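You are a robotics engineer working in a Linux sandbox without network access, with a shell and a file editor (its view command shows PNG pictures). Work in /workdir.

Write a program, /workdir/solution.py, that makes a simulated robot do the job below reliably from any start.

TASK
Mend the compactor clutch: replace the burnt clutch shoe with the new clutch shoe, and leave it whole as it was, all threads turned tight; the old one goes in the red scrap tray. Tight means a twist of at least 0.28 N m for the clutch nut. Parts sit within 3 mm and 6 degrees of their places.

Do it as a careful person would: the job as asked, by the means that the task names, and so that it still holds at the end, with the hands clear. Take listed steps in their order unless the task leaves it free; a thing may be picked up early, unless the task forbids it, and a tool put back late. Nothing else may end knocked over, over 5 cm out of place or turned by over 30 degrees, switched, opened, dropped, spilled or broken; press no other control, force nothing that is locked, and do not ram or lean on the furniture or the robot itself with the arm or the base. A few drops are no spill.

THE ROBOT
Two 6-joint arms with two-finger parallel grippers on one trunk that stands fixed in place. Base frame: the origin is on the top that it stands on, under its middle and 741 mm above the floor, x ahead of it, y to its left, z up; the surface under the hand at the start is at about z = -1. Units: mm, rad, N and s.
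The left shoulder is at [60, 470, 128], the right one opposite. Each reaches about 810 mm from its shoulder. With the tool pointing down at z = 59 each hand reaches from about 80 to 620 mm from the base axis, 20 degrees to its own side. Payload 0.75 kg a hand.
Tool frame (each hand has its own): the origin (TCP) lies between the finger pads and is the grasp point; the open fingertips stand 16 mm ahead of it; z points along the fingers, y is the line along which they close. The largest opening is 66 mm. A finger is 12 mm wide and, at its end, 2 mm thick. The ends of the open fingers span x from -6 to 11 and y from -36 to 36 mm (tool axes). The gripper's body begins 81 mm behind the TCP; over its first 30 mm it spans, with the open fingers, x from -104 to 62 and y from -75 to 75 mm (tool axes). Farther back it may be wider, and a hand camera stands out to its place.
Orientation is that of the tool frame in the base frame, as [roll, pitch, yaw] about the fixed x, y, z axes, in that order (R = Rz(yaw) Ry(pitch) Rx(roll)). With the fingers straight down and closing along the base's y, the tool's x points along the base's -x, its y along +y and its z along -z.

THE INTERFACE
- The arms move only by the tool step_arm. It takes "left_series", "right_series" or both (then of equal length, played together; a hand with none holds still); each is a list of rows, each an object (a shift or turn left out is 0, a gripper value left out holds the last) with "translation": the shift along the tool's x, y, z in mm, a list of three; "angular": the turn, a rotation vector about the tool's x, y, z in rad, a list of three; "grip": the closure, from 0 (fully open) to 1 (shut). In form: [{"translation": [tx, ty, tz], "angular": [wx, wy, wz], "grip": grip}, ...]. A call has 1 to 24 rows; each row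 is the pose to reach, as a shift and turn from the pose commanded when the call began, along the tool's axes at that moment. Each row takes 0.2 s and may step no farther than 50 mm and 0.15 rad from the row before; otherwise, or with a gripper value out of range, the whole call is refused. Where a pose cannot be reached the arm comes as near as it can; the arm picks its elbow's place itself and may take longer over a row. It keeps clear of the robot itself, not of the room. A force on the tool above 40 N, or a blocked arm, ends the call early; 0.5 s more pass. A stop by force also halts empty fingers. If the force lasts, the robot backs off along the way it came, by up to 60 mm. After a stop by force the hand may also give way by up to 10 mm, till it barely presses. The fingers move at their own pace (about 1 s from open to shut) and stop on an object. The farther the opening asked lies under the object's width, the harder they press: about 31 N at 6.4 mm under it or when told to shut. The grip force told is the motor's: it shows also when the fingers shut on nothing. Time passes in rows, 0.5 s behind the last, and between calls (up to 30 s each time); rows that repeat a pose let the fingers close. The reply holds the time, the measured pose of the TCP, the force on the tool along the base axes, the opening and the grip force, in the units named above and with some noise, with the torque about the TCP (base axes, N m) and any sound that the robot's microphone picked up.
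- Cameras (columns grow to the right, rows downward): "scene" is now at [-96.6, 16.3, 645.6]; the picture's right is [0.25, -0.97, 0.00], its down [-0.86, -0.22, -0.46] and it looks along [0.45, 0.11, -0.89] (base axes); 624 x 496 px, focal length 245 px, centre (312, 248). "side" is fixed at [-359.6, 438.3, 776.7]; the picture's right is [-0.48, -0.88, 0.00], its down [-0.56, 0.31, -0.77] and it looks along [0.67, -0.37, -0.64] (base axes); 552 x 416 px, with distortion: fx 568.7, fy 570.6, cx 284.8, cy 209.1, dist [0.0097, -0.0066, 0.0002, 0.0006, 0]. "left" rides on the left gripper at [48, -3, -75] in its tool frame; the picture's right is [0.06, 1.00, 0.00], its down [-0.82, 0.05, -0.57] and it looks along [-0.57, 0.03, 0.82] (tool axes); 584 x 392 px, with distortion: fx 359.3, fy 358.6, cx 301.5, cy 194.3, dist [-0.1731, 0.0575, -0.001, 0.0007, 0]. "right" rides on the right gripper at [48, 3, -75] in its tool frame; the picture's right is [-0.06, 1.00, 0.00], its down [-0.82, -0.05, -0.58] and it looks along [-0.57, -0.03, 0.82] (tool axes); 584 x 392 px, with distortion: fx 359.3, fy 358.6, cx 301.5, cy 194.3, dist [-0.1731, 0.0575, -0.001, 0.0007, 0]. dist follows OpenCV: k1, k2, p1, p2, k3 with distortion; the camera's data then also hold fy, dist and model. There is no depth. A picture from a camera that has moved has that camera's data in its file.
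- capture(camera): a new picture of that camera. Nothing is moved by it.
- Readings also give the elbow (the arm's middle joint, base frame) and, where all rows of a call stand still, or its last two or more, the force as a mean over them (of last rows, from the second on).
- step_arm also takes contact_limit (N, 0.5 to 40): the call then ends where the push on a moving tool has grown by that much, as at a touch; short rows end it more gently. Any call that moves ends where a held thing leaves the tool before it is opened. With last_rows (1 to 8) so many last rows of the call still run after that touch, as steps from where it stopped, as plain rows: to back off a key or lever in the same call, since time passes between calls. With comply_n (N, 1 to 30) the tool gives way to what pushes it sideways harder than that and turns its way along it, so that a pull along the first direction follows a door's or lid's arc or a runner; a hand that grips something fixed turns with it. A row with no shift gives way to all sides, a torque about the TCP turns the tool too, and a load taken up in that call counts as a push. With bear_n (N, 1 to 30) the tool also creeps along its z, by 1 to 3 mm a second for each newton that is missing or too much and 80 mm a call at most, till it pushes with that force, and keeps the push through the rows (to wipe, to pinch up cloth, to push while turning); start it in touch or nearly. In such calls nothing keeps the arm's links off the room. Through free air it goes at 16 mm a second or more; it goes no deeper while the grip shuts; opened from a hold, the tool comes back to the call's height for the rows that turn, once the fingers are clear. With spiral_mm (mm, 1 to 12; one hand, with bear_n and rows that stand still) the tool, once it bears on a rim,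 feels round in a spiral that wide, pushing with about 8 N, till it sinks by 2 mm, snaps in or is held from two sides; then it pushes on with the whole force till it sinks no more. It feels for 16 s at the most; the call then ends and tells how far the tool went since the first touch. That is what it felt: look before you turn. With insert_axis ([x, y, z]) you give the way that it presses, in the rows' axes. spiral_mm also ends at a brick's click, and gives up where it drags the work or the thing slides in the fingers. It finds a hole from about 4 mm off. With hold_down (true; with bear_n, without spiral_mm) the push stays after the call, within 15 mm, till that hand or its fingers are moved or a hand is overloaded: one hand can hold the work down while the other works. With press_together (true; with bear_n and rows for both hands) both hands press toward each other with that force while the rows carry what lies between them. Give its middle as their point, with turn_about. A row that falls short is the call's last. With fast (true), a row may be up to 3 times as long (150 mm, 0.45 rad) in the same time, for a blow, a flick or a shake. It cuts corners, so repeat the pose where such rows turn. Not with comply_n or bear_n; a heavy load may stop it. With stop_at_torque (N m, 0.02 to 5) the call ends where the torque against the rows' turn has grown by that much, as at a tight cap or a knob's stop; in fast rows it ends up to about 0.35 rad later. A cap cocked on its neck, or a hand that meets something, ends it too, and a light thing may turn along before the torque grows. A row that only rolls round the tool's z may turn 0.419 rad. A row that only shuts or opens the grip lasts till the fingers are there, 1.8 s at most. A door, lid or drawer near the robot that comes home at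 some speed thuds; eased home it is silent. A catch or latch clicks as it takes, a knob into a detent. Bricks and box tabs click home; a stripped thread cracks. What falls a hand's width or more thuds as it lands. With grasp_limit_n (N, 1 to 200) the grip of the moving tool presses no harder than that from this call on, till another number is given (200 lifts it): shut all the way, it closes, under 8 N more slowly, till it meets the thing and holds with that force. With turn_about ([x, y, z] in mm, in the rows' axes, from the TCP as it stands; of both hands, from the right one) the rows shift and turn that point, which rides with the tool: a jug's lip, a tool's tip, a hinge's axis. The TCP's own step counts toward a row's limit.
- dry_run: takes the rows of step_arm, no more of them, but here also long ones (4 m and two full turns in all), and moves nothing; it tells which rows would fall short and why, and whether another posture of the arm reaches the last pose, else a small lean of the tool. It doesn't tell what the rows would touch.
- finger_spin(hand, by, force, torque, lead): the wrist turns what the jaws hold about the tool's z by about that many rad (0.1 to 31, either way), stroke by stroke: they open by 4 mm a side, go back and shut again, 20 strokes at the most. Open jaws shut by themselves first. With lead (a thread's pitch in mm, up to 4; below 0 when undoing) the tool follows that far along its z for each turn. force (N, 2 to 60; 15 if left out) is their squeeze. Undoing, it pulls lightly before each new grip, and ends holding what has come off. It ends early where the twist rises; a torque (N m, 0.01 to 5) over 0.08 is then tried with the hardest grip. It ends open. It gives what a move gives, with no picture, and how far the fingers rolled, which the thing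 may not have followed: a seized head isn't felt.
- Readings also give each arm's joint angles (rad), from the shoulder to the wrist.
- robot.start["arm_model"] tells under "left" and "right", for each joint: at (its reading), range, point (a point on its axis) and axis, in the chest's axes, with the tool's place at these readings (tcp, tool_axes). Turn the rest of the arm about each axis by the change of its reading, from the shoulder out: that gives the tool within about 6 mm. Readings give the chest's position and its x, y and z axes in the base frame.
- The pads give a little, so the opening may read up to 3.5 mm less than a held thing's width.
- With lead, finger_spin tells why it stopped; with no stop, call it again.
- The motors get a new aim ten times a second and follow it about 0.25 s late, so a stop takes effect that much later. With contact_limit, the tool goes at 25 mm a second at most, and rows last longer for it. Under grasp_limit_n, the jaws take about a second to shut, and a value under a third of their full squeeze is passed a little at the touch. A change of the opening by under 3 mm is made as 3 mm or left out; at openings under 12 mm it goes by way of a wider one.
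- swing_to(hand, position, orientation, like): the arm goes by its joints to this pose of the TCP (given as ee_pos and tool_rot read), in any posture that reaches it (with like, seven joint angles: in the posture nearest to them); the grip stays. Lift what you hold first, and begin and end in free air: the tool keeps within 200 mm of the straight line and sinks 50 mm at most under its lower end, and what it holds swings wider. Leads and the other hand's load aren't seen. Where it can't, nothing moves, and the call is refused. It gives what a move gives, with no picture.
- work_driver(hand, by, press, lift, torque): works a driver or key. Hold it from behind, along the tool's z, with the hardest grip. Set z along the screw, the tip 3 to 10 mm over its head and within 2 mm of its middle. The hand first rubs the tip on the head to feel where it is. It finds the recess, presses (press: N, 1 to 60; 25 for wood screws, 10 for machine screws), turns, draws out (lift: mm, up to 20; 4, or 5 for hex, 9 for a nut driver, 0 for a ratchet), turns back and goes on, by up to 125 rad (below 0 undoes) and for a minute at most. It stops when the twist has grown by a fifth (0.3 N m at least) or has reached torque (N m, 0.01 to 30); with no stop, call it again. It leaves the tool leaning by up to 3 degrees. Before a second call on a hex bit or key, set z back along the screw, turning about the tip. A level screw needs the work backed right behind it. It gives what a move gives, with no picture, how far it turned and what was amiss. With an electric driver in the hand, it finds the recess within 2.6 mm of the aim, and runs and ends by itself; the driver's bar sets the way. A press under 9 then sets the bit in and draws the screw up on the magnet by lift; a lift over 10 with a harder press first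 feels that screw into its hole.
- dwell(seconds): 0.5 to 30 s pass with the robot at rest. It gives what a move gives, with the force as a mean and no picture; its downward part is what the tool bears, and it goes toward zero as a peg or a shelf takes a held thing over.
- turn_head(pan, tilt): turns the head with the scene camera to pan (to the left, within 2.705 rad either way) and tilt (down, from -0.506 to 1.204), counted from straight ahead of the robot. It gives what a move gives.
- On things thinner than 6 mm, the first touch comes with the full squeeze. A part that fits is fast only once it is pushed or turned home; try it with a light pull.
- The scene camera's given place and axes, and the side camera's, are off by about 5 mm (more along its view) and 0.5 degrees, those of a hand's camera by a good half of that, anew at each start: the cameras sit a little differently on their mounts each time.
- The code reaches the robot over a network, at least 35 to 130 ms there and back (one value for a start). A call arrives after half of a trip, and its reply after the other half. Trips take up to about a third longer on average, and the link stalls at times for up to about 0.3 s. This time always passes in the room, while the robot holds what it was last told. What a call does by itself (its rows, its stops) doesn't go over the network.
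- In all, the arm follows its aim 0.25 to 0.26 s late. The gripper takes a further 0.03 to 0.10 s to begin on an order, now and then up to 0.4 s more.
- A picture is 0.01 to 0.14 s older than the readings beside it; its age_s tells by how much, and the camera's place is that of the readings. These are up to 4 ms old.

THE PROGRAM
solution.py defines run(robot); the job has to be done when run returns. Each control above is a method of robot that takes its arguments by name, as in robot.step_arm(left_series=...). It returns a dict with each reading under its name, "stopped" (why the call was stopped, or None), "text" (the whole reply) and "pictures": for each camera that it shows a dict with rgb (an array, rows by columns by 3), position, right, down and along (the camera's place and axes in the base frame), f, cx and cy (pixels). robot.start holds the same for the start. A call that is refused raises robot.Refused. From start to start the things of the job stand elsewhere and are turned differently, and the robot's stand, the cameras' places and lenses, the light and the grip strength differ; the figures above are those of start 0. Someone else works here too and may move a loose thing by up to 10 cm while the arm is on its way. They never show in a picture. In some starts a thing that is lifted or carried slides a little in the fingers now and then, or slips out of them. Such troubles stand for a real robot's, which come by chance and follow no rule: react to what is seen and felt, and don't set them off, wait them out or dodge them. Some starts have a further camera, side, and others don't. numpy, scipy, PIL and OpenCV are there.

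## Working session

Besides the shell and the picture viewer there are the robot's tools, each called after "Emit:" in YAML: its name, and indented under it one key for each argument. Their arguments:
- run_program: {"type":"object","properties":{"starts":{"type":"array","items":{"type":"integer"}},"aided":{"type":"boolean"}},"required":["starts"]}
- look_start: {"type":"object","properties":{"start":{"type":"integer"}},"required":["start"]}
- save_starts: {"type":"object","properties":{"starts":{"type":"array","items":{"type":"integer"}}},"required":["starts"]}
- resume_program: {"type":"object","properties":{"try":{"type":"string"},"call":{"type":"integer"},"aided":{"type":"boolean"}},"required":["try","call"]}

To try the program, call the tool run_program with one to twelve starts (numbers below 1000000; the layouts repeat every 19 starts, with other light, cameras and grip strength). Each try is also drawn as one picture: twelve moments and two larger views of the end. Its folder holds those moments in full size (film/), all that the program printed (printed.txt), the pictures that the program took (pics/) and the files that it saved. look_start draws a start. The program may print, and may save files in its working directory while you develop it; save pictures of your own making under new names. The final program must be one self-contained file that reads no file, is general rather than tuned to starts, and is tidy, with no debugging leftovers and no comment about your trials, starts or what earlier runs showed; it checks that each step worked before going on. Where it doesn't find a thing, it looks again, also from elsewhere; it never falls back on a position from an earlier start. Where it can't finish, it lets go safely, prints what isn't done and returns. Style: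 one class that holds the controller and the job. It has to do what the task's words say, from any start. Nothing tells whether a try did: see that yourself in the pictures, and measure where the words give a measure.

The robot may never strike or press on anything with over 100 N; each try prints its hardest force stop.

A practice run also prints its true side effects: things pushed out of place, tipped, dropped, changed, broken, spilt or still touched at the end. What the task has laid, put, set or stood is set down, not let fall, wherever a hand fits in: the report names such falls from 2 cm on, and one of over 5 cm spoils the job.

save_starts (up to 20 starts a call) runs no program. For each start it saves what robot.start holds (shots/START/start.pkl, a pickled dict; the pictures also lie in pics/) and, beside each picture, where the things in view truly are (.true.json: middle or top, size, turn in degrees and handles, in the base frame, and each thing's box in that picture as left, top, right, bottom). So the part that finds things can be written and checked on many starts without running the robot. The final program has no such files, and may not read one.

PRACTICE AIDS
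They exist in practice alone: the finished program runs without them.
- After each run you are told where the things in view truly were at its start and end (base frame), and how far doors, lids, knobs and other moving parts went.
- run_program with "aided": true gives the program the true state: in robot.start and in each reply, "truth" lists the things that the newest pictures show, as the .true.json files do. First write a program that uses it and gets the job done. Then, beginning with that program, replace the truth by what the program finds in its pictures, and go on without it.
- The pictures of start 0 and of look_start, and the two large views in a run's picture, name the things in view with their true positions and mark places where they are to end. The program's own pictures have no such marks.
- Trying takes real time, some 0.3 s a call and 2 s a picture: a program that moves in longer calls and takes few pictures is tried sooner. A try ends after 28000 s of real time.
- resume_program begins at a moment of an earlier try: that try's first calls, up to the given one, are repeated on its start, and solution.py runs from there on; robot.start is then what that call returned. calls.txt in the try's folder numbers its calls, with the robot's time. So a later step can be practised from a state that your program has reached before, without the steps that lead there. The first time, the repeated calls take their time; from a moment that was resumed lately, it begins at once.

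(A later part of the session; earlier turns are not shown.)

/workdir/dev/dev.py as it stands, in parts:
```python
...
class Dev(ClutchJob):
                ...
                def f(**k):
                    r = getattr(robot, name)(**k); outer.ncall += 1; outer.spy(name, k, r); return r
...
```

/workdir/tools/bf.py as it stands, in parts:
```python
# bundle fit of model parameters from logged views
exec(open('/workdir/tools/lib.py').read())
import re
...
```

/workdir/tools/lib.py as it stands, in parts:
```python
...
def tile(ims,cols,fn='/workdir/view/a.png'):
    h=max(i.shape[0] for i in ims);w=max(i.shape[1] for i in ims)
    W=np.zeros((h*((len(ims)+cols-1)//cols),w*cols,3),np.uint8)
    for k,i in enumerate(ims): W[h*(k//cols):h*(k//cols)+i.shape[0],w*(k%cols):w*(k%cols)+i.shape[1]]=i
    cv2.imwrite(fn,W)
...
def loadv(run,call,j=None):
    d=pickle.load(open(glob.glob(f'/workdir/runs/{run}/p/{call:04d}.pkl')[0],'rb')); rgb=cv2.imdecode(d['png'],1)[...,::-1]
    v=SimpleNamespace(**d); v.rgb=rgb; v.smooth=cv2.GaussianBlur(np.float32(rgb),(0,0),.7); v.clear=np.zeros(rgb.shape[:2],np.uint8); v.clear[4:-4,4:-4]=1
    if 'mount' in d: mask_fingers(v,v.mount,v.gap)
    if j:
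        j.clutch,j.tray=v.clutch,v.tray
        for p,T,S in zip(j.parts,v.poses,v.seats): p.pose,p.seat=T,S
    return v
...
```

```bash
cd /workdir && cat src/g_job.py src/z_run.py dev/dev.py dev/full.py build.sh; cat tools/lib.py tools/lg.sh tools/sum.sh
```

```text
    # ------------------------------------------------------------ the job

    def scrap_burnt_shoe(self):
        self.find_burnt_shoe()
        if not self.find_tray(self.overview()) and self.tray is None:
            raise Trouble("the scrap tray was not found")
        self.bring(self.burnt, TRAY)

    def steps(self):
        yield "find the clutch", self.survey
        for part in self.stack:
            yield f"take off the {part.name}", lambda part=part: self.bring(part, TABLE)
        yield "put the burnt shoe in the scrap tray", self.scrap_burnt_shoe
        for part in [self.fresh] + self.stack[:0:-1]:
            yield f"fit the {part.name}", lambda part=part: self.bring(part, SEAT)
        yield "screw the nut on and tighten it", self.tighten

    def run(self):
        steps = list(self.steps())
        try:
            while steps:
                steps[0][1]()
                steps.pop(0)
        except Trouble as trouble:
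            print(f"Stopped, as {trouble}. Not done: {'; '.join(name for name, _ in steps)}.")
        try:
            self.free_hand()
            if self.arm:
                self.withdraw(self.arm)
        except Trouble as trouble:
            print(f"The hand is not clear, as {trouble}.")


def run(robot):
    ClutchJob(robot).run()


import pickle, os, time, traceback, sys
np.set_printoptions(precision=2, suppress=True, linewidth=200)
STD = ('time', 'left_', 'right_', 'left joints', 'right joints', 'chest', 'head')
TRUE = dict(nut='clutch nut', washer='cup washer', sheave='belt sheave', drum='clutch drum', cover='shoe cover')
TRUE.update({'new shoe': 'clutch shoe', 'burnt shoe': 'burnt clutch shoe'})
def fmt(x):
    if isinstance(x, SimpleNamespace): return getattr(x, 'name', 'ns')
    if isinstance(x, np.ndarray) and x.shape == (4, 4): return f'<{x[:3,3].round(1)} y{np.degrees(yaw_of(x)):.0f} t{np.degrees(tilt_of(x)):.1f}>'
    if isinstance(x, (tuple, list)): return '(' + ' '.join(fmt(y) for y in x) + ')'
    if isinstance(x, float): return f'{x:.2f}'
    return str(x)
class Dev(ClutchJob):
    def __init__(self, robot):
        self.ncall = 0; self.nshow = 0; self.truth = {}; self.level = 0
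        self.logf = open('log.txt', 'w'); os.makedirs('v', exist_ok=True); os.makedirs('p', exist_ok=True)
        outer = self
        class Spy:
            Refused = robot.Refused; start = robot.start
            def __getattr__(s, name):
                def f(**k):
                    r = getattr(robot, name)(**k); outer.ncall += 1; outer.spy(name, k, r); return r
                return f
        for o in robot.start.get('truth') or []: self.truth[o['name']] = o
        self.setup(Spy())
    def setup(self, robot): ClutchJob.__init__(self, robot)
    def log(self, *a): print(f'[{self.ncall}]' + ' ' * self.level, *a, file=self.logf, flush=True)
    def spy(self, name, k, r):
        for o in r.get('truth') or []: self.truth[o['name']] = o
        ex = [l for l in r['text'].split('\n') if not l.startswith(STD) and l != 'taken']
        if ex: self.log('!!', name, *ex)
        if name == 'capture': self.lastpic = r['pictures'][k['camera']]
        elif getattr(self, 'arm', None):
            F = np.array(r[self.arm.name + '_contact_force'])
            if np.linalg.norm(F) > 18: self.log('!! force', F)
    def state(self, arm=None):
        arm = arm or self.arm
        if not arm: return ''
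        T = self.tool(arm); rel = T[:3, 3] - (self.clutch[:3, 3] if self.clutch is not None else 0)
        s = f"| {arm.name[0]} {rel.round(1)} t{np.degrees(tilt_of(T)):.1f} F{arm.force} Tz{arm.twist} gap{arm.gap}/{self.reading[arm.name + '_gripper_force']}"
        if arm.holding: s += f' part{(arm.holding.pose[:3,3]-self.clutch[:3,3]).round(1)}'
        return s
    def best_fit(self, view, model, guesses, *a, **k):
        fit = super().best_fit(view, model, guesses, *a, **k)
        fr = sys._getframe(1); name = getattr(fr.f_locals.get('part'), 'name', fr.f_code.co_name).replace(' ', '_')
        self.nshow += 1
        P, uv, n = outline(view, model, fit.seen); k = in_sight(view, uv)
        im = np.ascontiguousarray(self.lastpic['rgb'][..., ::-1]).astype(np.uint8)
        im = cv2.resize(im, None, fx=1.5, fy=1.5, interpolation=cv2.INTER_CUBIC)
        for u in uv[k]: cv2.circle(im, tuple(np.round(((u + .5) * 1.5 - .5) * 16).astype(int)), 12, (0, 255, 0), -1, cv2.LINE_AA, 4)
        im = np.ascontiguousarray(im[::-1, ::-1])
        cv2.putText(im, f'{self.ncall} {name} {fit.support:.2f}', (5, 28), 0, 1, (255, 255, 255), 2)
        cv2.imwrite(f'v/{self.ncall:04d}_{self.nshow:03d}_{name}.jpg', im, [cv2.IMWRITE_JPEG_QUALITY, 80])
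        T = view.camera @ fit.seen
        self.log('see', name, 'sup %.2f n %d' % (fit.support, fit.count), (T[:3, 3] - self.clutch[:3, 3]).round(1), 'y%.1f t%.1f' % (np.degrees(yaw_of(T)), np.degrees(tilt_of(T))), self.true(name.replace('_', ' ')))
        return fit
    def true(self, name):
        o = self.truth.get(TRUE.get(name))
        if not o: return ''
        if not hasattr(self, 'O'): self.O = np.array(self.truth['clutch drum']['centre']) - [0, 0, 79]
        return f"TRUE {np.r_[o['centre'][:2], o['foot_top_z'][0]] - self.O} y{o['yaw']} t{o['tilt']}"
    def dump(self, view):
        d = {k: v for k, v in vars(view).items() if k not in ('smooth', 'clear')}
        d['png'] = cv2.imencode('.jpg', np.asarray(self.lastpic['rgb'], np.uint8)[..., ::-1], [cv2.IMWRITE_JPEG_QUALITY, 97, cv2.IMWRITE_JPEG_SAMPLING_FACTOR, cv2.IMWRITE_JPEG_SAMPLING_FACTOR_444])[1]
        d.update(clutch=self.clutch, tray=self.tray, poses=[p.pose for p in self.parts], seats=[p.seat for p in self.parts], truth=dict(self.truth))
        if self.arm and hasattr(view, 'q'): d.update(mount=self.arm.mount, gap=self.arm.gap)
        pickle.dump(d, open(f'p/{self.ncall:04d}.pkl', 'wb')); return view
    def look(self, arm): return self.dump(super().look(arm))
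    def overview(self): return self.dump(super().overview())
    def fit_arms(self):
        super().fit_arms(); self.log('cal', fmt(self.clutch), np.degrees(self.arm.offset), self.arm.mount[:3, 3])
    def check_held(self, arm):
        b = arm.held; r = super().check_held(arm); d = inverse(b) @ arm.held
        self.log('held', arm.held[:3, 3], 't%.1f' % np.degrees(tilt_of(arm.held)), 'change', arm.held[:3, 3] - b[:3, 3], np.degrees(turn_of(d)), r); return r
    def follow(self, arm, poses, free=True):
        q0 = arm.q; lag = arm.lag.copy(); a0 = backward(arm, arm.aim, arm.q)
        super().follow(arm, poses, free)
        pickle.dump(dict(call=self.ncall, arm=arm.name, q0=q0, q=arm.q, a0=a0, aim=backward(arm, arm.aim, arm.q), goal=self.joints_for(arm, poses[-1], arm.q), lag=lag, n=len(poses), free=free,
                         F=arm.force, w=arm.holding.weight if arm.holding else 0, err=twist_of(self.tool(arm))[:3] - poses[-1][:3, 3], by=sys._getframe(1).f_code.co_name), open('p/trace.bin', 'ab'))
    def mark(self, name):
        d = {k: v for k, v in self.__dict__.items() if k not in ('robot', 'logf', 'lastpic')}
        d['reading'] = {k: v for k, v in self.reading.items() if k != 'pictures'}
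        pickle.dump(d, open(f'p/state_{self.ncall}.pkl', 'wb')); self.log('MARK', name, 't=%.0f' % self.reading['time'])
    def bring(self, part, target):
        self.mark(part.name + ' ' + target); return super().bring(part, target)
def trace(name, before=False):
    f = getattr(Dev, name)
    def g(self, *a, **k):
        head = f"{name} {' '.join(fmt(x) for x in a if not any(x is y for y in self.arms))}"
        if before: self.log('>', head)
        self.level += 1; n = self.ncall
        try: r = f(self, *a, **k)
        except Trouble as e:
            self.level -= 1
            if not hasattr(e, 'told'): e.told = 1; self.log('TROUBLE in', name, e, self.state())
            raise
        self.level -= 1
        if name == 'settle': head = 'settle x%d miss %.2f' % (self.ncall - n, self.miss(*a[:2]))
        if name == 'slide': head = 'slide to %s' % fmt(a[2:])
        if not before: self.log(head, '->', fmt(r), self.state())
        return r
    setattr(Dev, name, g)
for n in 'survey find take put insert unscrew start_thread run_down pull_tight calibrate find_burnt_shoe'.split(): trace(n, True)
for n in 'plan where slide grasp let_go settle turn_nut find_tray spot_new_shoe travel'.split(): trace(n)
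class Resumed(Dev):
    def __init__(self, robot, path):
        self.path = path; Dev.__init__(self, robot)
    def setup(self, robot):
        self.__dict__.update(pickle.load(open(self.path, 'rb'))); self.robot = robot
def run(robot):
    t=time.time(); j=Dev(robot); j.run(); j.log('END real %.0f cpu %.0f'%(time.time()-t,time.process_time()))
#!/bin/bash
# ./build.sh -> clean solution ; ./build.sh dev/x.py -> dev build
cd /workdir
if [ -n "$1" ]; then cat src/[a-y]_*.py dev/dev.py "$@" > solution.py; else cat src/[a-z]_*.py > solution.py; fi
python3 -m py_compile solution.py && rm -rf __pycache__
import pickle,glob,sys,time
exec(''.join(open(f).read() for f in sorted(glob.glob('/workdir/src/[a-y]_*.py'))))
np.set_printoptions(precision=2,suppress=True,linewidth=170)
def tile(ims,cols,fn='/workdir/view/a.png'):
    h=max(i.shape[0] for i in ims);w=max(i.shape[1] for i in ims)
    W=np.zeros((h*((len(ims)+cols-1)//cols),w*cols,3),np.uint8)
    for k,i in enumerate(ims): W[h*(k//cols):h*(k//cols)+i.shape[0],w*(k%cols):w*(k%cols)+i.shape[1]]=i
    cv2.imwrite(fn,W)
def job(s=0):
    return ClutchJob(SimpleNamespace(start=pickle.load(open(f'/workdir/shots/{s%19}/start.pkl','rb'))))
def loadv(run,call,j=None):
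    d=pickle.load(open(glob.glob(f'/workdir/runs/{run}/p/{call:04d}.pkl')[0],'rb')); rgb=cv2.imdecode(d['png'],1)[...,::-1]
    v=SimpleNamespace(**d); v.rgb=rgb; v.smooth=cv2.GaussianBlur(np.float32(rgb),(0,0),.7); v.clear=np.zeros(rgb.shape[:2],np.uint8); v.clear[4:-4,4:-4]=1
    if 'mount' in d: mask_fingers(v,v.mount,v.gap)
    if j:
        j.clutch,j.tray=v.clutch,v.tray
        for p,T,S in zip(j.parts,v.poses,v.seats): p.pose,p.seat=T,S
    return v
def draw(v,model,seen,sc=2.5,pad=25):
    P,uv,n=outline(v,model,seen); k=in_sight(v,uv); uv=uv[k]; off,f=nearest_edges(v,uv,n[k],2); ok=f&(abs(off)<.9)
    im=cv2.resize(np.ascontiguousarray(v.rgb[...,::-1]).astype(np.uint8),None,fx=sc,fy=sc,interpolation=cv2.INTER_CUBIC)
    for u,o in zip(uv,ok): cv2.circle(im,tuple(np.round(((u+.5)*sc-.5)*16).astype(int)),14,(0,255,0) if o else (255,0,255),-1,cv2.LINE_AA,4)
    if len(uv):
        lo=np.maximum(uv.min(0)*sc-pad,0).astype(int); hi=(uv.max(0)*sc+pad).astype(int); im=im[lo[1]:hi[1],lo[0]:hi[0]]
    return im[::-1,::-1]
def truth0(s):
    import json
    d=json.load(open(f'/workdir/shots/{s%19}/pics/000_scene.true.json')); L=d if isinstance(d,list) else [v for v in d.values() if isinstance(v,list)][0]
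    return {o['name']:o for o in L}
def trace(run):
    out=[]; f=open(f'/workdir/runs/{run}/p/trace.bin','rb')
    while True:
        try: out.append(SimpleNamespace(**pickle.load(f)))
        except EOFError: return out
def plot(x,y,c,xr,yr,t,W=310,H=230,g=10):
    im=np.full((H,W,3),255,np.uint8)
    X=lambda v:int((v-xr[0])/(xr[1]-xr[0])*W); Y=lambda v:int(H-(v-yr[0])/(yr[1]-yr[0])*H)
    for k in range(-10,11): cv2.line(im,(0,Y(g*k)),(W,Y(g*k)),(220,)*3 if k else (0,)*3)
    cv2.line(im,(X(0),0),(X(0),H),(0,)*3)
    for a,b,k in zip(x,y,c): cv2.circle(im,(X(np.clip(a,xr[0],xr[1])),Y(b)),2,k,-1)
    cv2.putText(im,t,(3,14),0,.45,(0,0,0)); cv2.rectangle(im,(0,0),(W-1,H-1),(0,0,0)); return im
#!/bin/bash
# lg.sh run from to [exclude-regex] [width]
awk -F'[][]' -v a=$2 -v b=$3 '$2>=a && $2<=b' /workdir/runs/$1/log.txt | grep -vE "${4:-travel|> find|MARK}" | sed -e 's/ -> None//' -e 's/  */ /g' | cut -c1-${5:-150}
#!/bin/bash
# summary of runs NNN
for d in /workdir/runs/$1_*; do echo "== $(basename $d): $(grep -c MARK $d/log.txt) marks, last: $(grep MARK $d/log.txt | tail -1) $(grep END $d/log.txt)"; grep -E "TROUBLE|!!" $d/log.txt | grep -v "torque grew" | cut -c1-${2:-150} | head -${3:-12}; done
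```

```bash
cd /workdir && tools/sum.sh 028 170 14; ls runs/028_start1
```

```text
== 028_start1: 10 marks, last: [554] MARK sheave on the clutch t=938 [625] END real 935 cpu 98
[356]   !! step_arm stopped in row 7 (right hand): the held thing left the tool; the commanded pose is now the measured one
[356]  TROUBLE in travel the new shoe slipped from the fingers | r [-70.1 106.   68.3] t0.9 F[ 0.5  1.3 -1.1] Tz0.0 gap0.0/19.2
[389] TROUBLE in take the new shoe is no longer where it was | r [52.7 -4.5 62.8] t13.2 F[-0.3 -2.2 12.2] Tz0.15 gap39.3/0.0
[568]   !! step_arm stopped in row 7 (right hand): the held thing left the tool; the commanded pose is now the measured one
[568]  TROUBLE in travel the sheave slipped from the fingers | r [-64.6 -36.4 135.3] t0.5 F[-1.4 -1.9 -0.3] Tz-0.02 gap9.2/0.0
[624] TROUBLE in find the sheave was not found | l [-37.7 366.3 211.8] t1.3 F[-1.   1.3 -0.6] Tz-0.05 gap65.9/0.0
== 028_start14: 12 marks, last: [571] MARK nut on the clutch t=927 [693] END real 986 cpu 28
[320]   !! force [-5.9  1.5 20.6]
== 028_start2: 13 marks, last: [803] MARK nut on the clutch t=1168 [879] END real 1101 cpu 30
[803] TROUBLE in pull_tight the twist rose only to 0.06 N m | r [  2.5  -1.5 139.8] t0.9 F[-1.2 -1.3 -0.5] Tz-0.03 gap33.2/0.0
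== 028_start3: 13 marks, last: [795] MARK nut on the clutch t=1141 [849] END real 1077 cpu 38
[289] TROUBLE in take the burnt shoe is no longer where it was | l [-89.4 121.8  45.8] t1.2 F[-1.   1.5  0. ] Tz0.02 gap38.9/0.0
[795] TROUBLE in pull_tight the twist rose only to 0.07 N m | r [  3.3   1.2 137.2] t0.5 F[0.8 0.7 0. ] Tz-0.01 gap33.0/0.1
== 028_start4: 13 marks, last: [775] MARK nut on the clutch t=1134 [854] END real 1092 cpu 31
[775] TROUBLE in pull_tight the twist rose only to 0.06 N m | r [  1.    2.4 138.8] t0.4 F[ 0.   0.5 -0.5] Tz0.0 gap33.0/0.0
== 028_start5: 13 marks, last: [594] MARK nut on the clutch t=927 [691] END real 925 cpu 29
[594] TROUBLE in run_down the nut is not seen on its thread | r [ -0.3   1.9 151.4] t0.5 F[ 1.8  2.7 -0.4] Tz-0.07 gap33.0/0.1
== 028_start7: 12 marks, last: [510] MARK nut on the clutch t=808 [676] END real 971 cpu 28
== 028_start9: 12 marks, last: [512] MARK nut on the clutch t=822 [633] END real 879 cpu 30
[94]   !! step_arm stopped in row 17 (right hand): the held thing left the tool; the commanded pose is now the measured one
[94]  TROUBLE in travel the nut slipped from the fingers | r [-95.7 -80.5  58.2] t0.1 F[ 0.2  2.1 -0.6] Tz0.05 gap0.0/25.5
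[374]   !! step_arm stopped in row 7 (right hand): the held thing left the tool; the commanded pose is now the measured one
[374]  TROUBLE in travel the drum slipped from the fingers | r [-99.  -74.6 141.5] t0.2 F[-0.5 -1.3  0.3] Tz0.05 gap0.0/17.2
calls.txt
film
film.png
log.txt
p
pics
printed.txt
solution.py
v
```

```bash
cd /workdir && tools/lg.sh 028_start1 335 430 "MARK|settle" 190
```

```text
[335] let_go 31 | l [ 9.1 307.6 32.9] t0.9 F[ 0.5 -1.8 -0.1] Tz0.0 gap31.5/0.0
[336] > find burnt shoe
[338] travel <[291. 253.1 87.9] y138 t0.0> | l [-40.3 341.6 97.9] t0.4 F[ 1.8 -1.9 0.3] Tz0.04 gap31.5/0.0
[340] see burnt_shoe sup 0.95 n 209 [ 4.8 306.7 4.1] y-70.1 t0.5 TRUE [ 6. 307. 4.] y-70.0 t0
[340] where burnt shoe -> in the scrap tray | l [-40.9 342. 97.9] t0.1 F[ 0.3 0.1 -0.7] Tz0.05 gap65.9/0.0
[340] > find new shoe
[341] travel <[232.5 73.4 83. ] y114 t0.0> | l [-98.9 162.4 90.7] t0.9 F[-1.1 3.1 -1.1] Tz0.03 gap65.9/0.0
[342] see new_shoe sup 1.00 n 220 [-73.8 101.1 0.6] y-61.9 t0.2 TRUE [10. 37. 46.] y75.0 t0
[342] where new shoe | l [-98.9 162.4 90.7] t0.9 F[-1.1 3.1 -1.1] Tz0.03 gap65.9/0.0
[342] plan new shoe on the clutch -> (right <[ 0. 3. 29.] y-90 t0.0> on the clutch None) | l [-98.9 162.4 90.7] t0.9 F[-1.1 3.1 -1.1] Tz0.03 gap65.9/0.0
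[342] > take new shoe <[ 0. 3. 29.] y-90 t0.0>
[343] travel <[300. 446.6 300. ] y180 t0.0> | l [-32.7 535.2 306. ] t1.0 F[-0.9 -0.4 -1.7] Tz0.01 gap65.9/0.0
[347] travel <[260.6 15.1 36. ] y-152 t0.2> | r [-71.4 105. 47.5] t0.6 F[ 1.1 3.8 -0.1] Tz-0.02 gap39.1/0.1
[348] see new_shoe sup 0.97 n 172 [-74. 101.7 0.1] y-61.9 t0.0 TRUE [10. 37. 46.] y75.0 t0
[353] grasp new shoe | r [-71.3 103.6 28.1] t0.2 F[0.2 0.6 4. ] Tz0.02 gap22.5/25.1
[355] slide to (8.00) -> 9.54 | r [-70.4 105. 37.6] t0.4 F[ 1.6 4.7 -2.8] Tz-0.01 gap22.5/25.3 part[-73. 103.3 9.7]
[355] > put on the clutch None
[356] !! step_arm stopped in row 7 (right hand): the held thing left the tool; the commanded pose is now the measured one
[356] TROUBLE in travel the new shoe slipped from the fingers | r [-70.1 106. 68.3] t0.9 F[ 0.5 1.3 -1.1] Tz0.0 gap0.0/19.2
[358] let_go 30 | r [-71.6 107.4 66.5] t1.4 F[1.4 3.7 0.6] Tz0.02 gap30.0/0.0
[358] > find new shoe
[360] travel <[229.9 -37.8 131.6] y-112 t0.0> | r [-102.3 49. 141.5] t0.3 F[2.1 2.8 0.1] Tz-0.02 gap30.0/0.0
[362] see new_shoe sup 0.21 n 49 [-99.7 111.7 0.9] y150.2 t1.2 TRUE [10. 37. 46.] y75.0 t0
[362] see new_shoe sup 0.16 n 37 [-96.4 116.6 0.5] y145.8 t1.2 TRUE [10. 37. 46.] y75.0 t0
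[362] see new_shoe sup 0.24 n 53 [-87.5 121.7 1.6] y-36.5 t0.8 TRUE [10. 37. 46.] y75.0 t0
[363] travel <[289.4 -37.2 131.6] y-55 t0.0> | r [-42.1 49.5 140.1] t0.2 F[-2.7 -2.4 -0.7] Tz-0.02 gap65.9/0.0
[364] see new_shoe sup 0.35 n 77 [-79.2 112.7 -1. ] y143.9 t0.2 TRUE [10. 37. 46.] y75.0 t0
[364] see new_shoe sup 0.38 n 85 [-91.7 122.4 -0.3] y145.3 t0.9 TRUE [10. 37. 46.] y75.0 t0
[364] see new_shoe sup 0.27 n 59 [-96.9 115.5 0.4] y154.6 t0.2 TRUE [10. 37. 46.] y75.0 t0
[365] spot_new_shoe ns -> ([248. 24. -9.59] [ 376. -152. -9.59] [356. -36. -9.59]) | r [-42.1 49.5 140.1] t0.2 F[-2.7 -2.4 -0.7] Tz-0.02 gap65.9/0.0
[366] travel <[191. -0.4 91.3] y-151 t0.0> | r [-140. 87.1 100.5] t0.2 F[ 0.5 -0.2 -0.4] Tz0.05 gap65.9/0.0
[367] see new_shoe sup 0.22 n 50 [-95.3 110.4 1.1] y-42.7 t0.2 TRUE [10. 37. 46.] y75.0 t0
[367] see new_shoe sup 0.34 n 72 [-108.6 129.5 -2.4] y141.2 t0.8 TRUE [10. 37. 46.] y75.0 t0
[367] see new_shoe sup 0.26 n 59 [-88.6 118.6 1.1] y-39.6 t1.4 TRUE [10. 37. 46.] y75.0 t0
[368] travel <[ 328. -191.3 91.3] y-135 t0.0> | r [ -5.1 -102.9 102.9] t0.7 F[1.4 0.6 0.3] Tz-0.02 gap65.9/0.1
[369] see new_shoe sup 0.31 n 67 [ 33.7 -57. 10. ] y-57.6 t0.5 TRUE [10. 37. 46.] y75.0 t0
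[369] see new_shoe sup 0.21 n 44 [ 14.7 -60.9 12.6] y-53.0 t0.9 TRUE [10. 37. 46.] y75.0 t0
[369] see new_shoe sup 0.35 n 76 [ 25.9 -60.4 9.9] y-65.0 t0.3 TRUE [10. 37. 46.] y75.0 t0
[369] see new_shoe sup 0.33 n 71 [ 40.3 -56.2 -1.4] y-53.6 t0.8 TRUE [10. 37. 46.] y75.0 t0
[370] travel <[302.5 -4.6 91.3] y155 t0.0> | r [-30.2 83. 99. ] t0.8 F[-2.2 -3.8 -0.6] Tz0.06 gap65.9/0.0
[371] see new_shoe sup 0.21 n 46 [-2. 48.2 65.3] y68.7 t1.3 TRUE [10. 37. 46.] y75.0 t0
[371] see new_shoe sup 0.27 n 57 [ 5.9 44.5 64.2] y66.0 t0.5 TRUE [10. 37. 46.] y75.0 t0
[371] see new_shoe sup 0.27 n 58 [ 1.9 67.4 12. ] y88.2 t0.5 TRUE [10. 37. 46.] y75.0 t0
[371] see new_shoe sup 0.28 n 62 [11.9 31.1 65.9] y23.6 t0.4 TRUE [10. 37. 46.] y75.0 t0
[373] travel <[ 296.6 -141.5 214.4] y-72 t0.0> | r [-34.4 -55.4 225.4] t0.4 F[1.6 2.7 1.1] Tz-0.04 gap65.9/0.0
[375] travel <[ 163.6 -274.9 214.4] y-121 t0.0> | r [-166.9 -188.3 225.9] t1.0 F[1.5 0.5 1.9] Tz0.01 gap65.9/0.2
[377] travel <[ 295.9 -175.5 157.3] y-130 t0.0> | r [-37.7 -87.5 161. ] t1.1 F[-1.1 -1.8 -0.5] Tz-0.01 gap65.9/0.1
[378] see new_shoe sup 0.47 n 98 [ 17.6 -37.1 61.8] y-44.0 t2.0 TRUE [10. 37. 46.] y75.0 t0
[378] see new_shoe sup 0.30 n 64 [ 8. -44.7 65.7] y-50.4 t0.6 TRUE [10. 37. 46.] y75.0 t0
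[378] see new_shoe sup 0.38 n 88 [ 20.3 -30.3 65.5] y-34.5 t1.3 TRUE [10. 37. 46.] y75.0 t0
[378] see new_shoe sup 0.35 n 45 [ -3. -11.7 46.2] y-31.0 t0.2 TRUE [10. 37. 46.] y75.0 t0
[379] travel <[ 182.9 -122.7 214.4] y-54 t0.0> | r [-149.5 -35.4 224.4] t0.6 F[-0.5 -0.3 0.1] Tz0.0 gap65.9/0.0
[381] travel <[ 312.3 -105.9 214.4] y-126 t0.0> | r [-19.5 -16.7 216.7] t1.4 F[-2.1 -1.8 -0.5] Tz0.03 gap65.9/0.1
[383] travel <[ 307.9 -160.5 157.3] y-130 t0.0> | r [-23. -72.8 166.7] t0.2 F[1.6 3. 0.5] Tz-0.03 gap65.9/0.1
[384] see new_shoe sup 0.52 n 107 [ 17.9 -37. 61.6] y-44.7 t0.6 TRUE [10. 37. 46.] y75.0 t0
[384] see new_shoe sup 0.20 n 43 [ 9.9 -42.8 65.4] y-50.2 t0.2 TRUE [10. 37. 46.] y75.0 t0
[384] see new_shoe sup 0.36 n 84 [ 22.2 -29.2 67.5] y-34.7 t0.6 TRUE [10. 37. 46.] y75.0 t0
[384] see new_shoe sup 0.73 n 35 [48. -9.5 11.1] y-37.3 t0.2 TRUE [10. 37. 46.] y75.0 t0
[384] where new shoe | r [-23. -72.8 166.7] t0.2 F[1.6 3. 0.5] Tz-0.03 gap65.9/0.1
[385] plan new shoe on the clutch -> (right <[ 1.8 6.1 28. ] y-89 t13.3> on the table [188. -44. -9.59]) | r [-23. -72.8 166.7] t0.2 F[1.6 3. 0.5] Tz-0.03 gap65.9/0.1
[385] > take new shoe <[ 1.8 6.1 28. ] y-89 t13.3>
[388] travel <[384.8 -93.2 45.5] y-126 t13.2> | r [52.7 -4.5 62.8] t13.2 F[-0.3 -2.2 12.2] Tz0.15 gap39.3/0.0
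[389] see new_shoe sup 0.20 n 26 [42.4 -8.3 11.4] y-44.3 t0.5 TRUE [10. 38. 46.] y75.0 t0
[389] TROUBLE in take the new shoe is no longer where it was | r [52.7 -4.5 62.8] t13.2 F[-0.3 -2.2 12.2] Tz0.15 gap39.3/0.0
[389] > find new shoe
[391] travel <[ 414.2 -148.7 102.3] y-50 t0.0> | r [ 81.2 -60.9 110.7] t0.4 F[1.9 2.5 0.2] Tz0.0 gap39.1/0.2
[393] see new_shoe sup 0.32 n 59 [24.9 11. 47.6] y59.9 t0.5 TRUE [10. 38. 46.] y75.0 t0
[393] see new_shoe sup 0.59 n 121 [32.9 18.8 46.8] y30.6 t0.6 TRUE [10. 38. 46.] y75.0 t0
[393] see new_shoe sup 0.30 n 68 [ 43.1 -10.4 66.7] y52.0 t0.2 TRUE [10. 38. 46.] y75.0 t0
[393] see new_shoe sup 0.28 n 50 [49. 20.6 11.3] y16.7 t0.2 TRUE [10. 38. 46.] y75.0 t0
[394] travel <[ 391.4 -158. 102.3] y-73 t0.0> | r [ 59.8 -70.5 113.8] t0.6 F[ 2.1 2. -0.1] Tz0.03 gap65.9/0.1
[395] see new_shoe sup 0.41 n 77 [ 51.5 -29.8 11.5] y-164.5 t0.2 TRUE [10. 38. 46.] y75.0 t0
[395] see new_shoe sup 0.35 n 81 [40.3 -6.3 65.9] y31.3 t0.6 TRUE [10. 38. 46.] y75.0 t0
[395] see new_shoe sup 0.67 n 140 [38.1 -0.5 46.4] y-0.5 t1.0 TRUE [10. 38. 46.] y75.0 t0
[395] see new_shoe sup 0.28 n 57 [30.5 8.6 45.7] y52.7 t0.1 TRUE [10. 38. 46.] y75.0 t0
[396] spot_new_shoe ns -> ([ 400. -136. -9.59] [252. 24. -9.59] [384. -44. -9.59]) | r [ 59.8 -70.5 113.8] t0.6 F[ 2.1 2. -0.1] Tz0.03 gap65.9/0.1
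[397] travel <[ 351.5 -174.7 91.3] y-136 t0.0> | r [ 20. -87.7 101.9] t0.2 F[2.1 2.3 0.3] Tz0.04 gap65.9/0.0
[398] see new_shoe sup 0.29 n 62 [ 34.5 -56.1 10.7] y-59.0 t0.2 TRUE [10. 38. 46.] y75.0 t0
[398] see new_shoe sup 0.21 n 47 [ 40.7 -46.6 12. ] y-27.6 t0.1 TRUE [10. 38. 46.] y75.0 t0
[398] see new_shoe sup 0.19 n 38 [ 59.7 -17.7 11.8] y172.6 t0.6 TRUE [10. 38. 46.] y75.0 t0
[398] see new_shoe sup 0.31 n 66 [ 40.5 -55.6 -2. ] y-51.7 t0.2 TRUE [10. 38. 46.] y75.0 t0
[399] travel <[223.7 -31.2 91.3] y-111 t0.0> | r [-107. 55. 101.] t0.8 F[-1. -3.7 -0.3] Tz0.0 gap65.9/0.1
[400] see new_shoe sup 0.23 n 53 [-95.9 116.8 1.5] y145.5 t0.9 TRUE [10. 38. 46.] y75.0 t0
[400] see new_shoe sup 0.20 n 47 [-100.4 111.8 0.9] y149.1 t2.1 TRUE [10. 38. 46.] y75.0 t0
[400] see new_shoe sup 0.18 n 39 [-94.3 111.8 0.2] y-31.8 t0.8 TRUE [10. 38. 46.] y75.0 t0
[401] travel <[332.2 -9.9 91.3] y153 t0.0> | r [-1.2 78.7 99.6] t0.5 F[-2.6 -4. -0.3] Tz-0.01 gap65.9/0.0
[402] see new_shoe sup 0.47 n 8 [46.1 10.8 10.3] y50.2 t0.2 TRUE [10. 38. 46.] y75.0 t0
[402] see new_shoe sup 0.30 n 56 [27.4 51.7 11.1] y-151.2 t0.3 TRUE [10. 38. 46.] y75.0 t0
[402] see new_shoe sup 0.28 n 63 [20.3 29.9 63.4] y23.2 t1.1 TRUE [10. 38. 46.] y75.0 t0
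[402] see new_shoe sup 0.19 n 35 [54.7 34.3 1.1] y-158.9 t0.6 TRUE [10. 38. 46.] y75.0 t0
[405] travel <[ 473.2 -230.5 214.4] y-50 t0.0> | r [ 141.7 -144.5 221.4] t0.9 F[-3.4 -1.2 -1.3] Tz-0.02 gap65.9/0.0
[407] travel <[ 237.4 -336.2 214.4] y-146 t0.0> | r [ -94.1 -252. 227.3] t1.7 F[2.3 0.6 1.1] Tz0.04 gap65.9/0.0
[409] travel <[ 298. -179.1 157.3] y-130 t0.0> | r [-35.8 -89.6 162.8] t0.9 F[-0.7 -2.2 -0.5] Tz-0.04 gap65.9/0.1
[410] see new_shoe sup 0.66 n 138 [ 19.8 -33.5 57. ] y-45.3 t3.7 TRUE [10. 38. 46.] y75.0 t0
[410] see new_shoe sup 0.28 n 59 [ 6.6 -46.2 66. ] y-51.3 t0.7 TRUE [10. 38. 46.] y75.0 t0
[410] see new_shoe sup 0.40 n 94 [ 20.3 -30.9 66.8] y-34.6 t0.7 TRUE [10. 38. 46.] y75.0 t0
[410] see new_shoe sup 0.36 n 49 [ -7.8 -19.4 46.1] y-35.5 t0.2 TRUE [10. 38. 46.] y75.0 t0
[411] travel <[ 143.9 -241.2 214.4] y-113 t0.0> | r [-188.4 -155.3 224.5] t0.7 F[ 0.2 1.5 -0.1] Tz0.0 gap65.9/0.0
[413] travel <[ 295.8 -171.8 157.3] y-129 t0.0> | r [-36.1 -82.4 163.5] t0.7 F[-2. -1.9 -0.4] Tz0.03 gap65.9/0.0
[414] see new_shoe sup 0.44 n 92 [ 17.1 -37.4 62.2] y-43.8 t1.9 TRUE [10. 38. 46.] y75.0 t0
[414] see new_shoe sup 0.28 n 60 [ 6.6 -44.4 65.8] y-52.1 t0.3 TRUE [10. 38. 46.] y75.0 t0
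[414] see new_shoe sup 0.39 n 90 [ 20.1 -30.3 66.3] y-34.5 t0.6 TRUE [10. 38. 46.] y75.0 t0
[414] see new_shoe sup 0.34 n 44 [ -3.5 -11.4 46.5] y-29.8 t0.1 TRUE [10. 38. 46.] y75.0 t0
[415] travel <[ 403.6 -186.4 214.4] y-142 t0.0> | r [ 71.8 -98.9 222.1] t0.2 F[-2.3 -2. -0.8] Tz-0.02 gap65.9/0.0
[417] travel <[285.1 -69.6 214.4] y-121 t0.0> | r [-47.2 19. 225.1] t0.3 F[-1.3 -3.1 -2. ] Tz-0.01 gap65.9/0.0
[419] travel <[273.7 -66.4 157.3] y-164 t0.0> | r [-57.7 21.3 168.4] t0.4 F[ 0.7 1.1 -0.1] Tz0.05 gap65.9/0.0
[420] see new_shoe sup 0.78 n 175 [ 3.4 36.5 54.4] y77.0 t3.9 TRUE [10. 38. 46.] y75.0 t0
[420] where new shoe | r [-57.7 21.3 168.4] t0.4 F[ 0.7 1.1 -0.1] Tz0.05 gap65.9/0.0
[420] plan new shoe on the clutch -> (right <[-0. -3. 29.] y90 t0.0> on the clutch None) | r [-57.7 21.3 168.4] t0.4 F[ 0.7 1.1 -0.1] Tz0.05 gap65.9/0.0
[420] > take new shoe <[-0. -3. 29.] y90 t0.0>
[423] travel <[339.9 -52.8 89.6] y167 t3.9> | r [ 10.2 38.5 104.7] t4.5 F[0.8 3.5 6.8] Tz-0.02 gap38.0/0.1
[424] see new_shoe sup 0.94 n 182 [ 8.9 37.6 47.1] y76.1 t2.1 TRUE [10. 38. 46.] y75.0 t0
```

```bash
cd /workdir && tools/lg.sh 028_start1 424 470 "MARK|settle|travel" 170 | head -50; tools/lg.sh 028_start1 554 575 "MARK" 170; cat > /tmp/a.py <<'E'
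exec(open('/workdir/tools/lib.py').read())
import glob
fs=sorted(glob.glob('/workdir/runs/028_start1/p/0*.pkl')); cs=[int(f[-8:-4]) for f in fs]
print([c for c in cs if c>568])
ims=[]
for c in [362,364,367]+[c for c in cs if c>568][:3]:
    v=loadv('028_start1',c); im=np.ascontiguousarray(v.rgb[::-1,::-1,::-1]); cv2.putText(im,str(c),(5,25),0,.8,(255,255,255),2); ims.append(im)
tile(ims,3)
E
python3 /tmp/a.py
```

```text
[424] see new_shoe sup 0.94 n 182 [ 8.9 37.6 47.1] y76.1 t2.1 TRUE [10. 38. 46.] y75.0 t0
[440] grasp new shoe | r [ 8.8 37.2 74.6] t2.3 F[-1.2 0.9 5.9] Tz0.0 gap22.5/24.4
[445] slide to (8.00) -> 6.57 | r [ 7.9 37.5 81.2] t1.1 F[ 0.9 3.7 -5.1] Tz-0.04 gap22.5/24.5 part[ 8.7 37.4 53.7]
[445] > put on the clutch None
[450] see new_shoe sup 0.94 n 168 [-36.5 -9.7 77.4] y-165.6 t0.6 TRUE [-37. -9. 76.] y-166.0 t1
[450] held [-1.21 -0.2 28.12] t0.5 change [-0.15 -0.7 0.63] [-0.26 0.41 -0.8 ] True
[450] > insert <[294.7 -97.7 36.4] y-165 t0.0>
[458] slide to (-10 [0. 0. 0.]) -> 1.73 | r [-38.8 -11.2 75.7] t5.9 F[-2.5 -2.6 8.5] Tz0.06 gap22.5/25.0 part[-36.1 -9.5 47.7]
[460] let_go 31 | r [-38.6 -11.1 75.7] t5.9 F[ 0.1 0.5 -0.4] Tz0.0 gap31.5/0.1
[461] > find new shoe
[465] see new_shoe sup 0.99 n 225 [-36.9 -9.2 46. ] y-164.7 t0.3 TRUE [-37. -9. 46.] y-165.0 t0
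[465] where new shoe -> on the clutch | r [-74. -59.5 149.5] t0.1 F[ 1.7 1.6 -0.1] Tz0.03 gap65.9/0.1
[465] > find cover
[467] see cover sup 0.87 n 207 [-226.9 -75.3 0.7] y0.1 t0.3 TRUE [-227. -76. 0.] y-58.0 t0
[467] where cover -> on the table | r [-241.6 -140. 107. ] t1.1 F[-0.4 1.2 0. ] Tz0.04 gap65.9/0.1
[467] plan cover on the clutch -> (right <[ 1.5 2.6 21. ] y-120 t0.0> on the clutch None) | r [-241.6 -140. 107. ] t1.1 F[-0.4 1.2 0. ] Tz0.04 gap65.9/0.1
[467] > take cover <[ 1.5 2.6 21. ] y-120 t0.0>
[554] see drum sup 0.93 n 241 [ 0.3 0.5 49.1] y106.1 t0.2 TRUE [ 0. 1. 49.] y-76.0 t0
[554] where drum -> on the clutch | r [-49.8 -57.1 208. ] t0.3 F[1.5 2.2 0.2] Tz0.01 gap65.7/0.0
[554] > find sheave
[555] travel <[ 172. -211.1 83.8] y-115 t0.0> | r [-158.4 -122.7 94.9] t0.4 F[1.6 2. 0.2] Tz0.05 gap65.7/0.1
[556] see sheave sup 0.94 n 170 [-131.6 -76.1 0.5] y-0.0 t0.4 TRUE [-132. -76. 0.] y-31.0 t0
[556] where sheave -> on the table | r [-158.4 -122.7 94.9] t0.4 F[1.6 2. 0.2] Tz0.05 gap65.7/0.1
[556] plan sheave on the clutch -> (right <[ 0. 3. 29.] y-90 t0.0> on the clutch None) | r [-158.4 -122.7 94.9] t0.4 F[1.6 2. 0.2] Tz0.05 gap65.7/0.1
[556] > take sheave <[ 0. 3. 29.] y-90 t0.0>
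[559] travel <[ 200.2 -160.5 37.8] y-90 t0.4> | r [-131.2 -71.1 47.9] t0.4 F[0.6 0.2 0.2] Tz0.01 gap65.7/0.1
[560] see sheave sup 0.98 n 151 [-131.4 -76.2 0.2] y-0.0 t0.1 TRUE [-132. -76. 0.] y-31.0 t0
[563] settle x3 miss 0.93 | r [-132.3 -73.1 43.9] t0.1 F[ 1.8 0.9 -0.7] Tz-0.01 gap65.7/0.0
[564] settle x0 miss 0.36 | r [-131.5 -72.9 29.6] t0.1 F[-1.2 -0.4 1.8] Tz0.0 gap65.7/0.1
[565] grasp sheave | r [-131.2 -72.7 29.5] t0.1 F[-0.5 0. 4.7] Tz-0.04 gap57.5/24.7
[566] slide to (8.00) -> 7.21 | r [-131.4 -72.9 36.7] t0.3 F[ 0.2 -0.4 -3.3] Tz-0.02 gap57.5/25.3 part[-131.6 -76.3 7.4]
[566] > put on the clutch None
[568] !! step_arm stopped in row 7 (right hand): the held thing left the tool; the commanded pose is now the measured one
[568] TROUBLE in travel the sheave slipped from the fingers | r [-64.6 -36.4 135.3] t0.5 F[-1.4 -1.9 -0.3] Tz-0.02 gap9.2/0.0
[568] > find sheave
[570] travel <[ 232.5 -170.8 189.3] y-121 t0.0> | r [-99.4 -83.3 199.5] t0.3 F[2.1 1.7 0.5] Tz0.02 gap0.0/12.3
[572] see sheave sup 0.26 n 43 [-36.7 -56.5 11. ] y-0.2 t0.4 TRUE [-125. -47. -10.] y-105.0 t90
[572] see sheave sup 0.23 n 42 [-89.2 -41.1 -0.6] y-0.2 t0.2 TRUE [-125. -47. -10.] y-105.0 t90
[572] see sheave sup 0.24 n 43 [-83.1 -40. 0.4] y0.1 t0.2 TRUE [-125. -47. -10.] y-105.0 t90
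[572] see sheave sup 0.16 n 28 [-88.1 -50.6 0.2] y0.0 t0.1 TRUE [-125. -47. -10.] y-105.0 t90
[573] travel <[ 284.7 -178.5 189.3] y-64 t0.0> | r [-47.1 -92. 199.1] t0.3 F[-1.2 -1.5 -0.9] Tz-0.02 gap65.9/0.0
[575] travel <[ 171. -259.4 214.4] y-121 t0.0> | r [-161. -172.9 225.9] t0.9 F[0.8 0.9 0.6] Tz0.0 gap65.9/0.0
[572, 574, 576, 578, 580, 582, 584, 586, 589, 591, 593, 595, 598, 601, 603, 606, 608, 611, 614, 617, 620, 622, 624]
```

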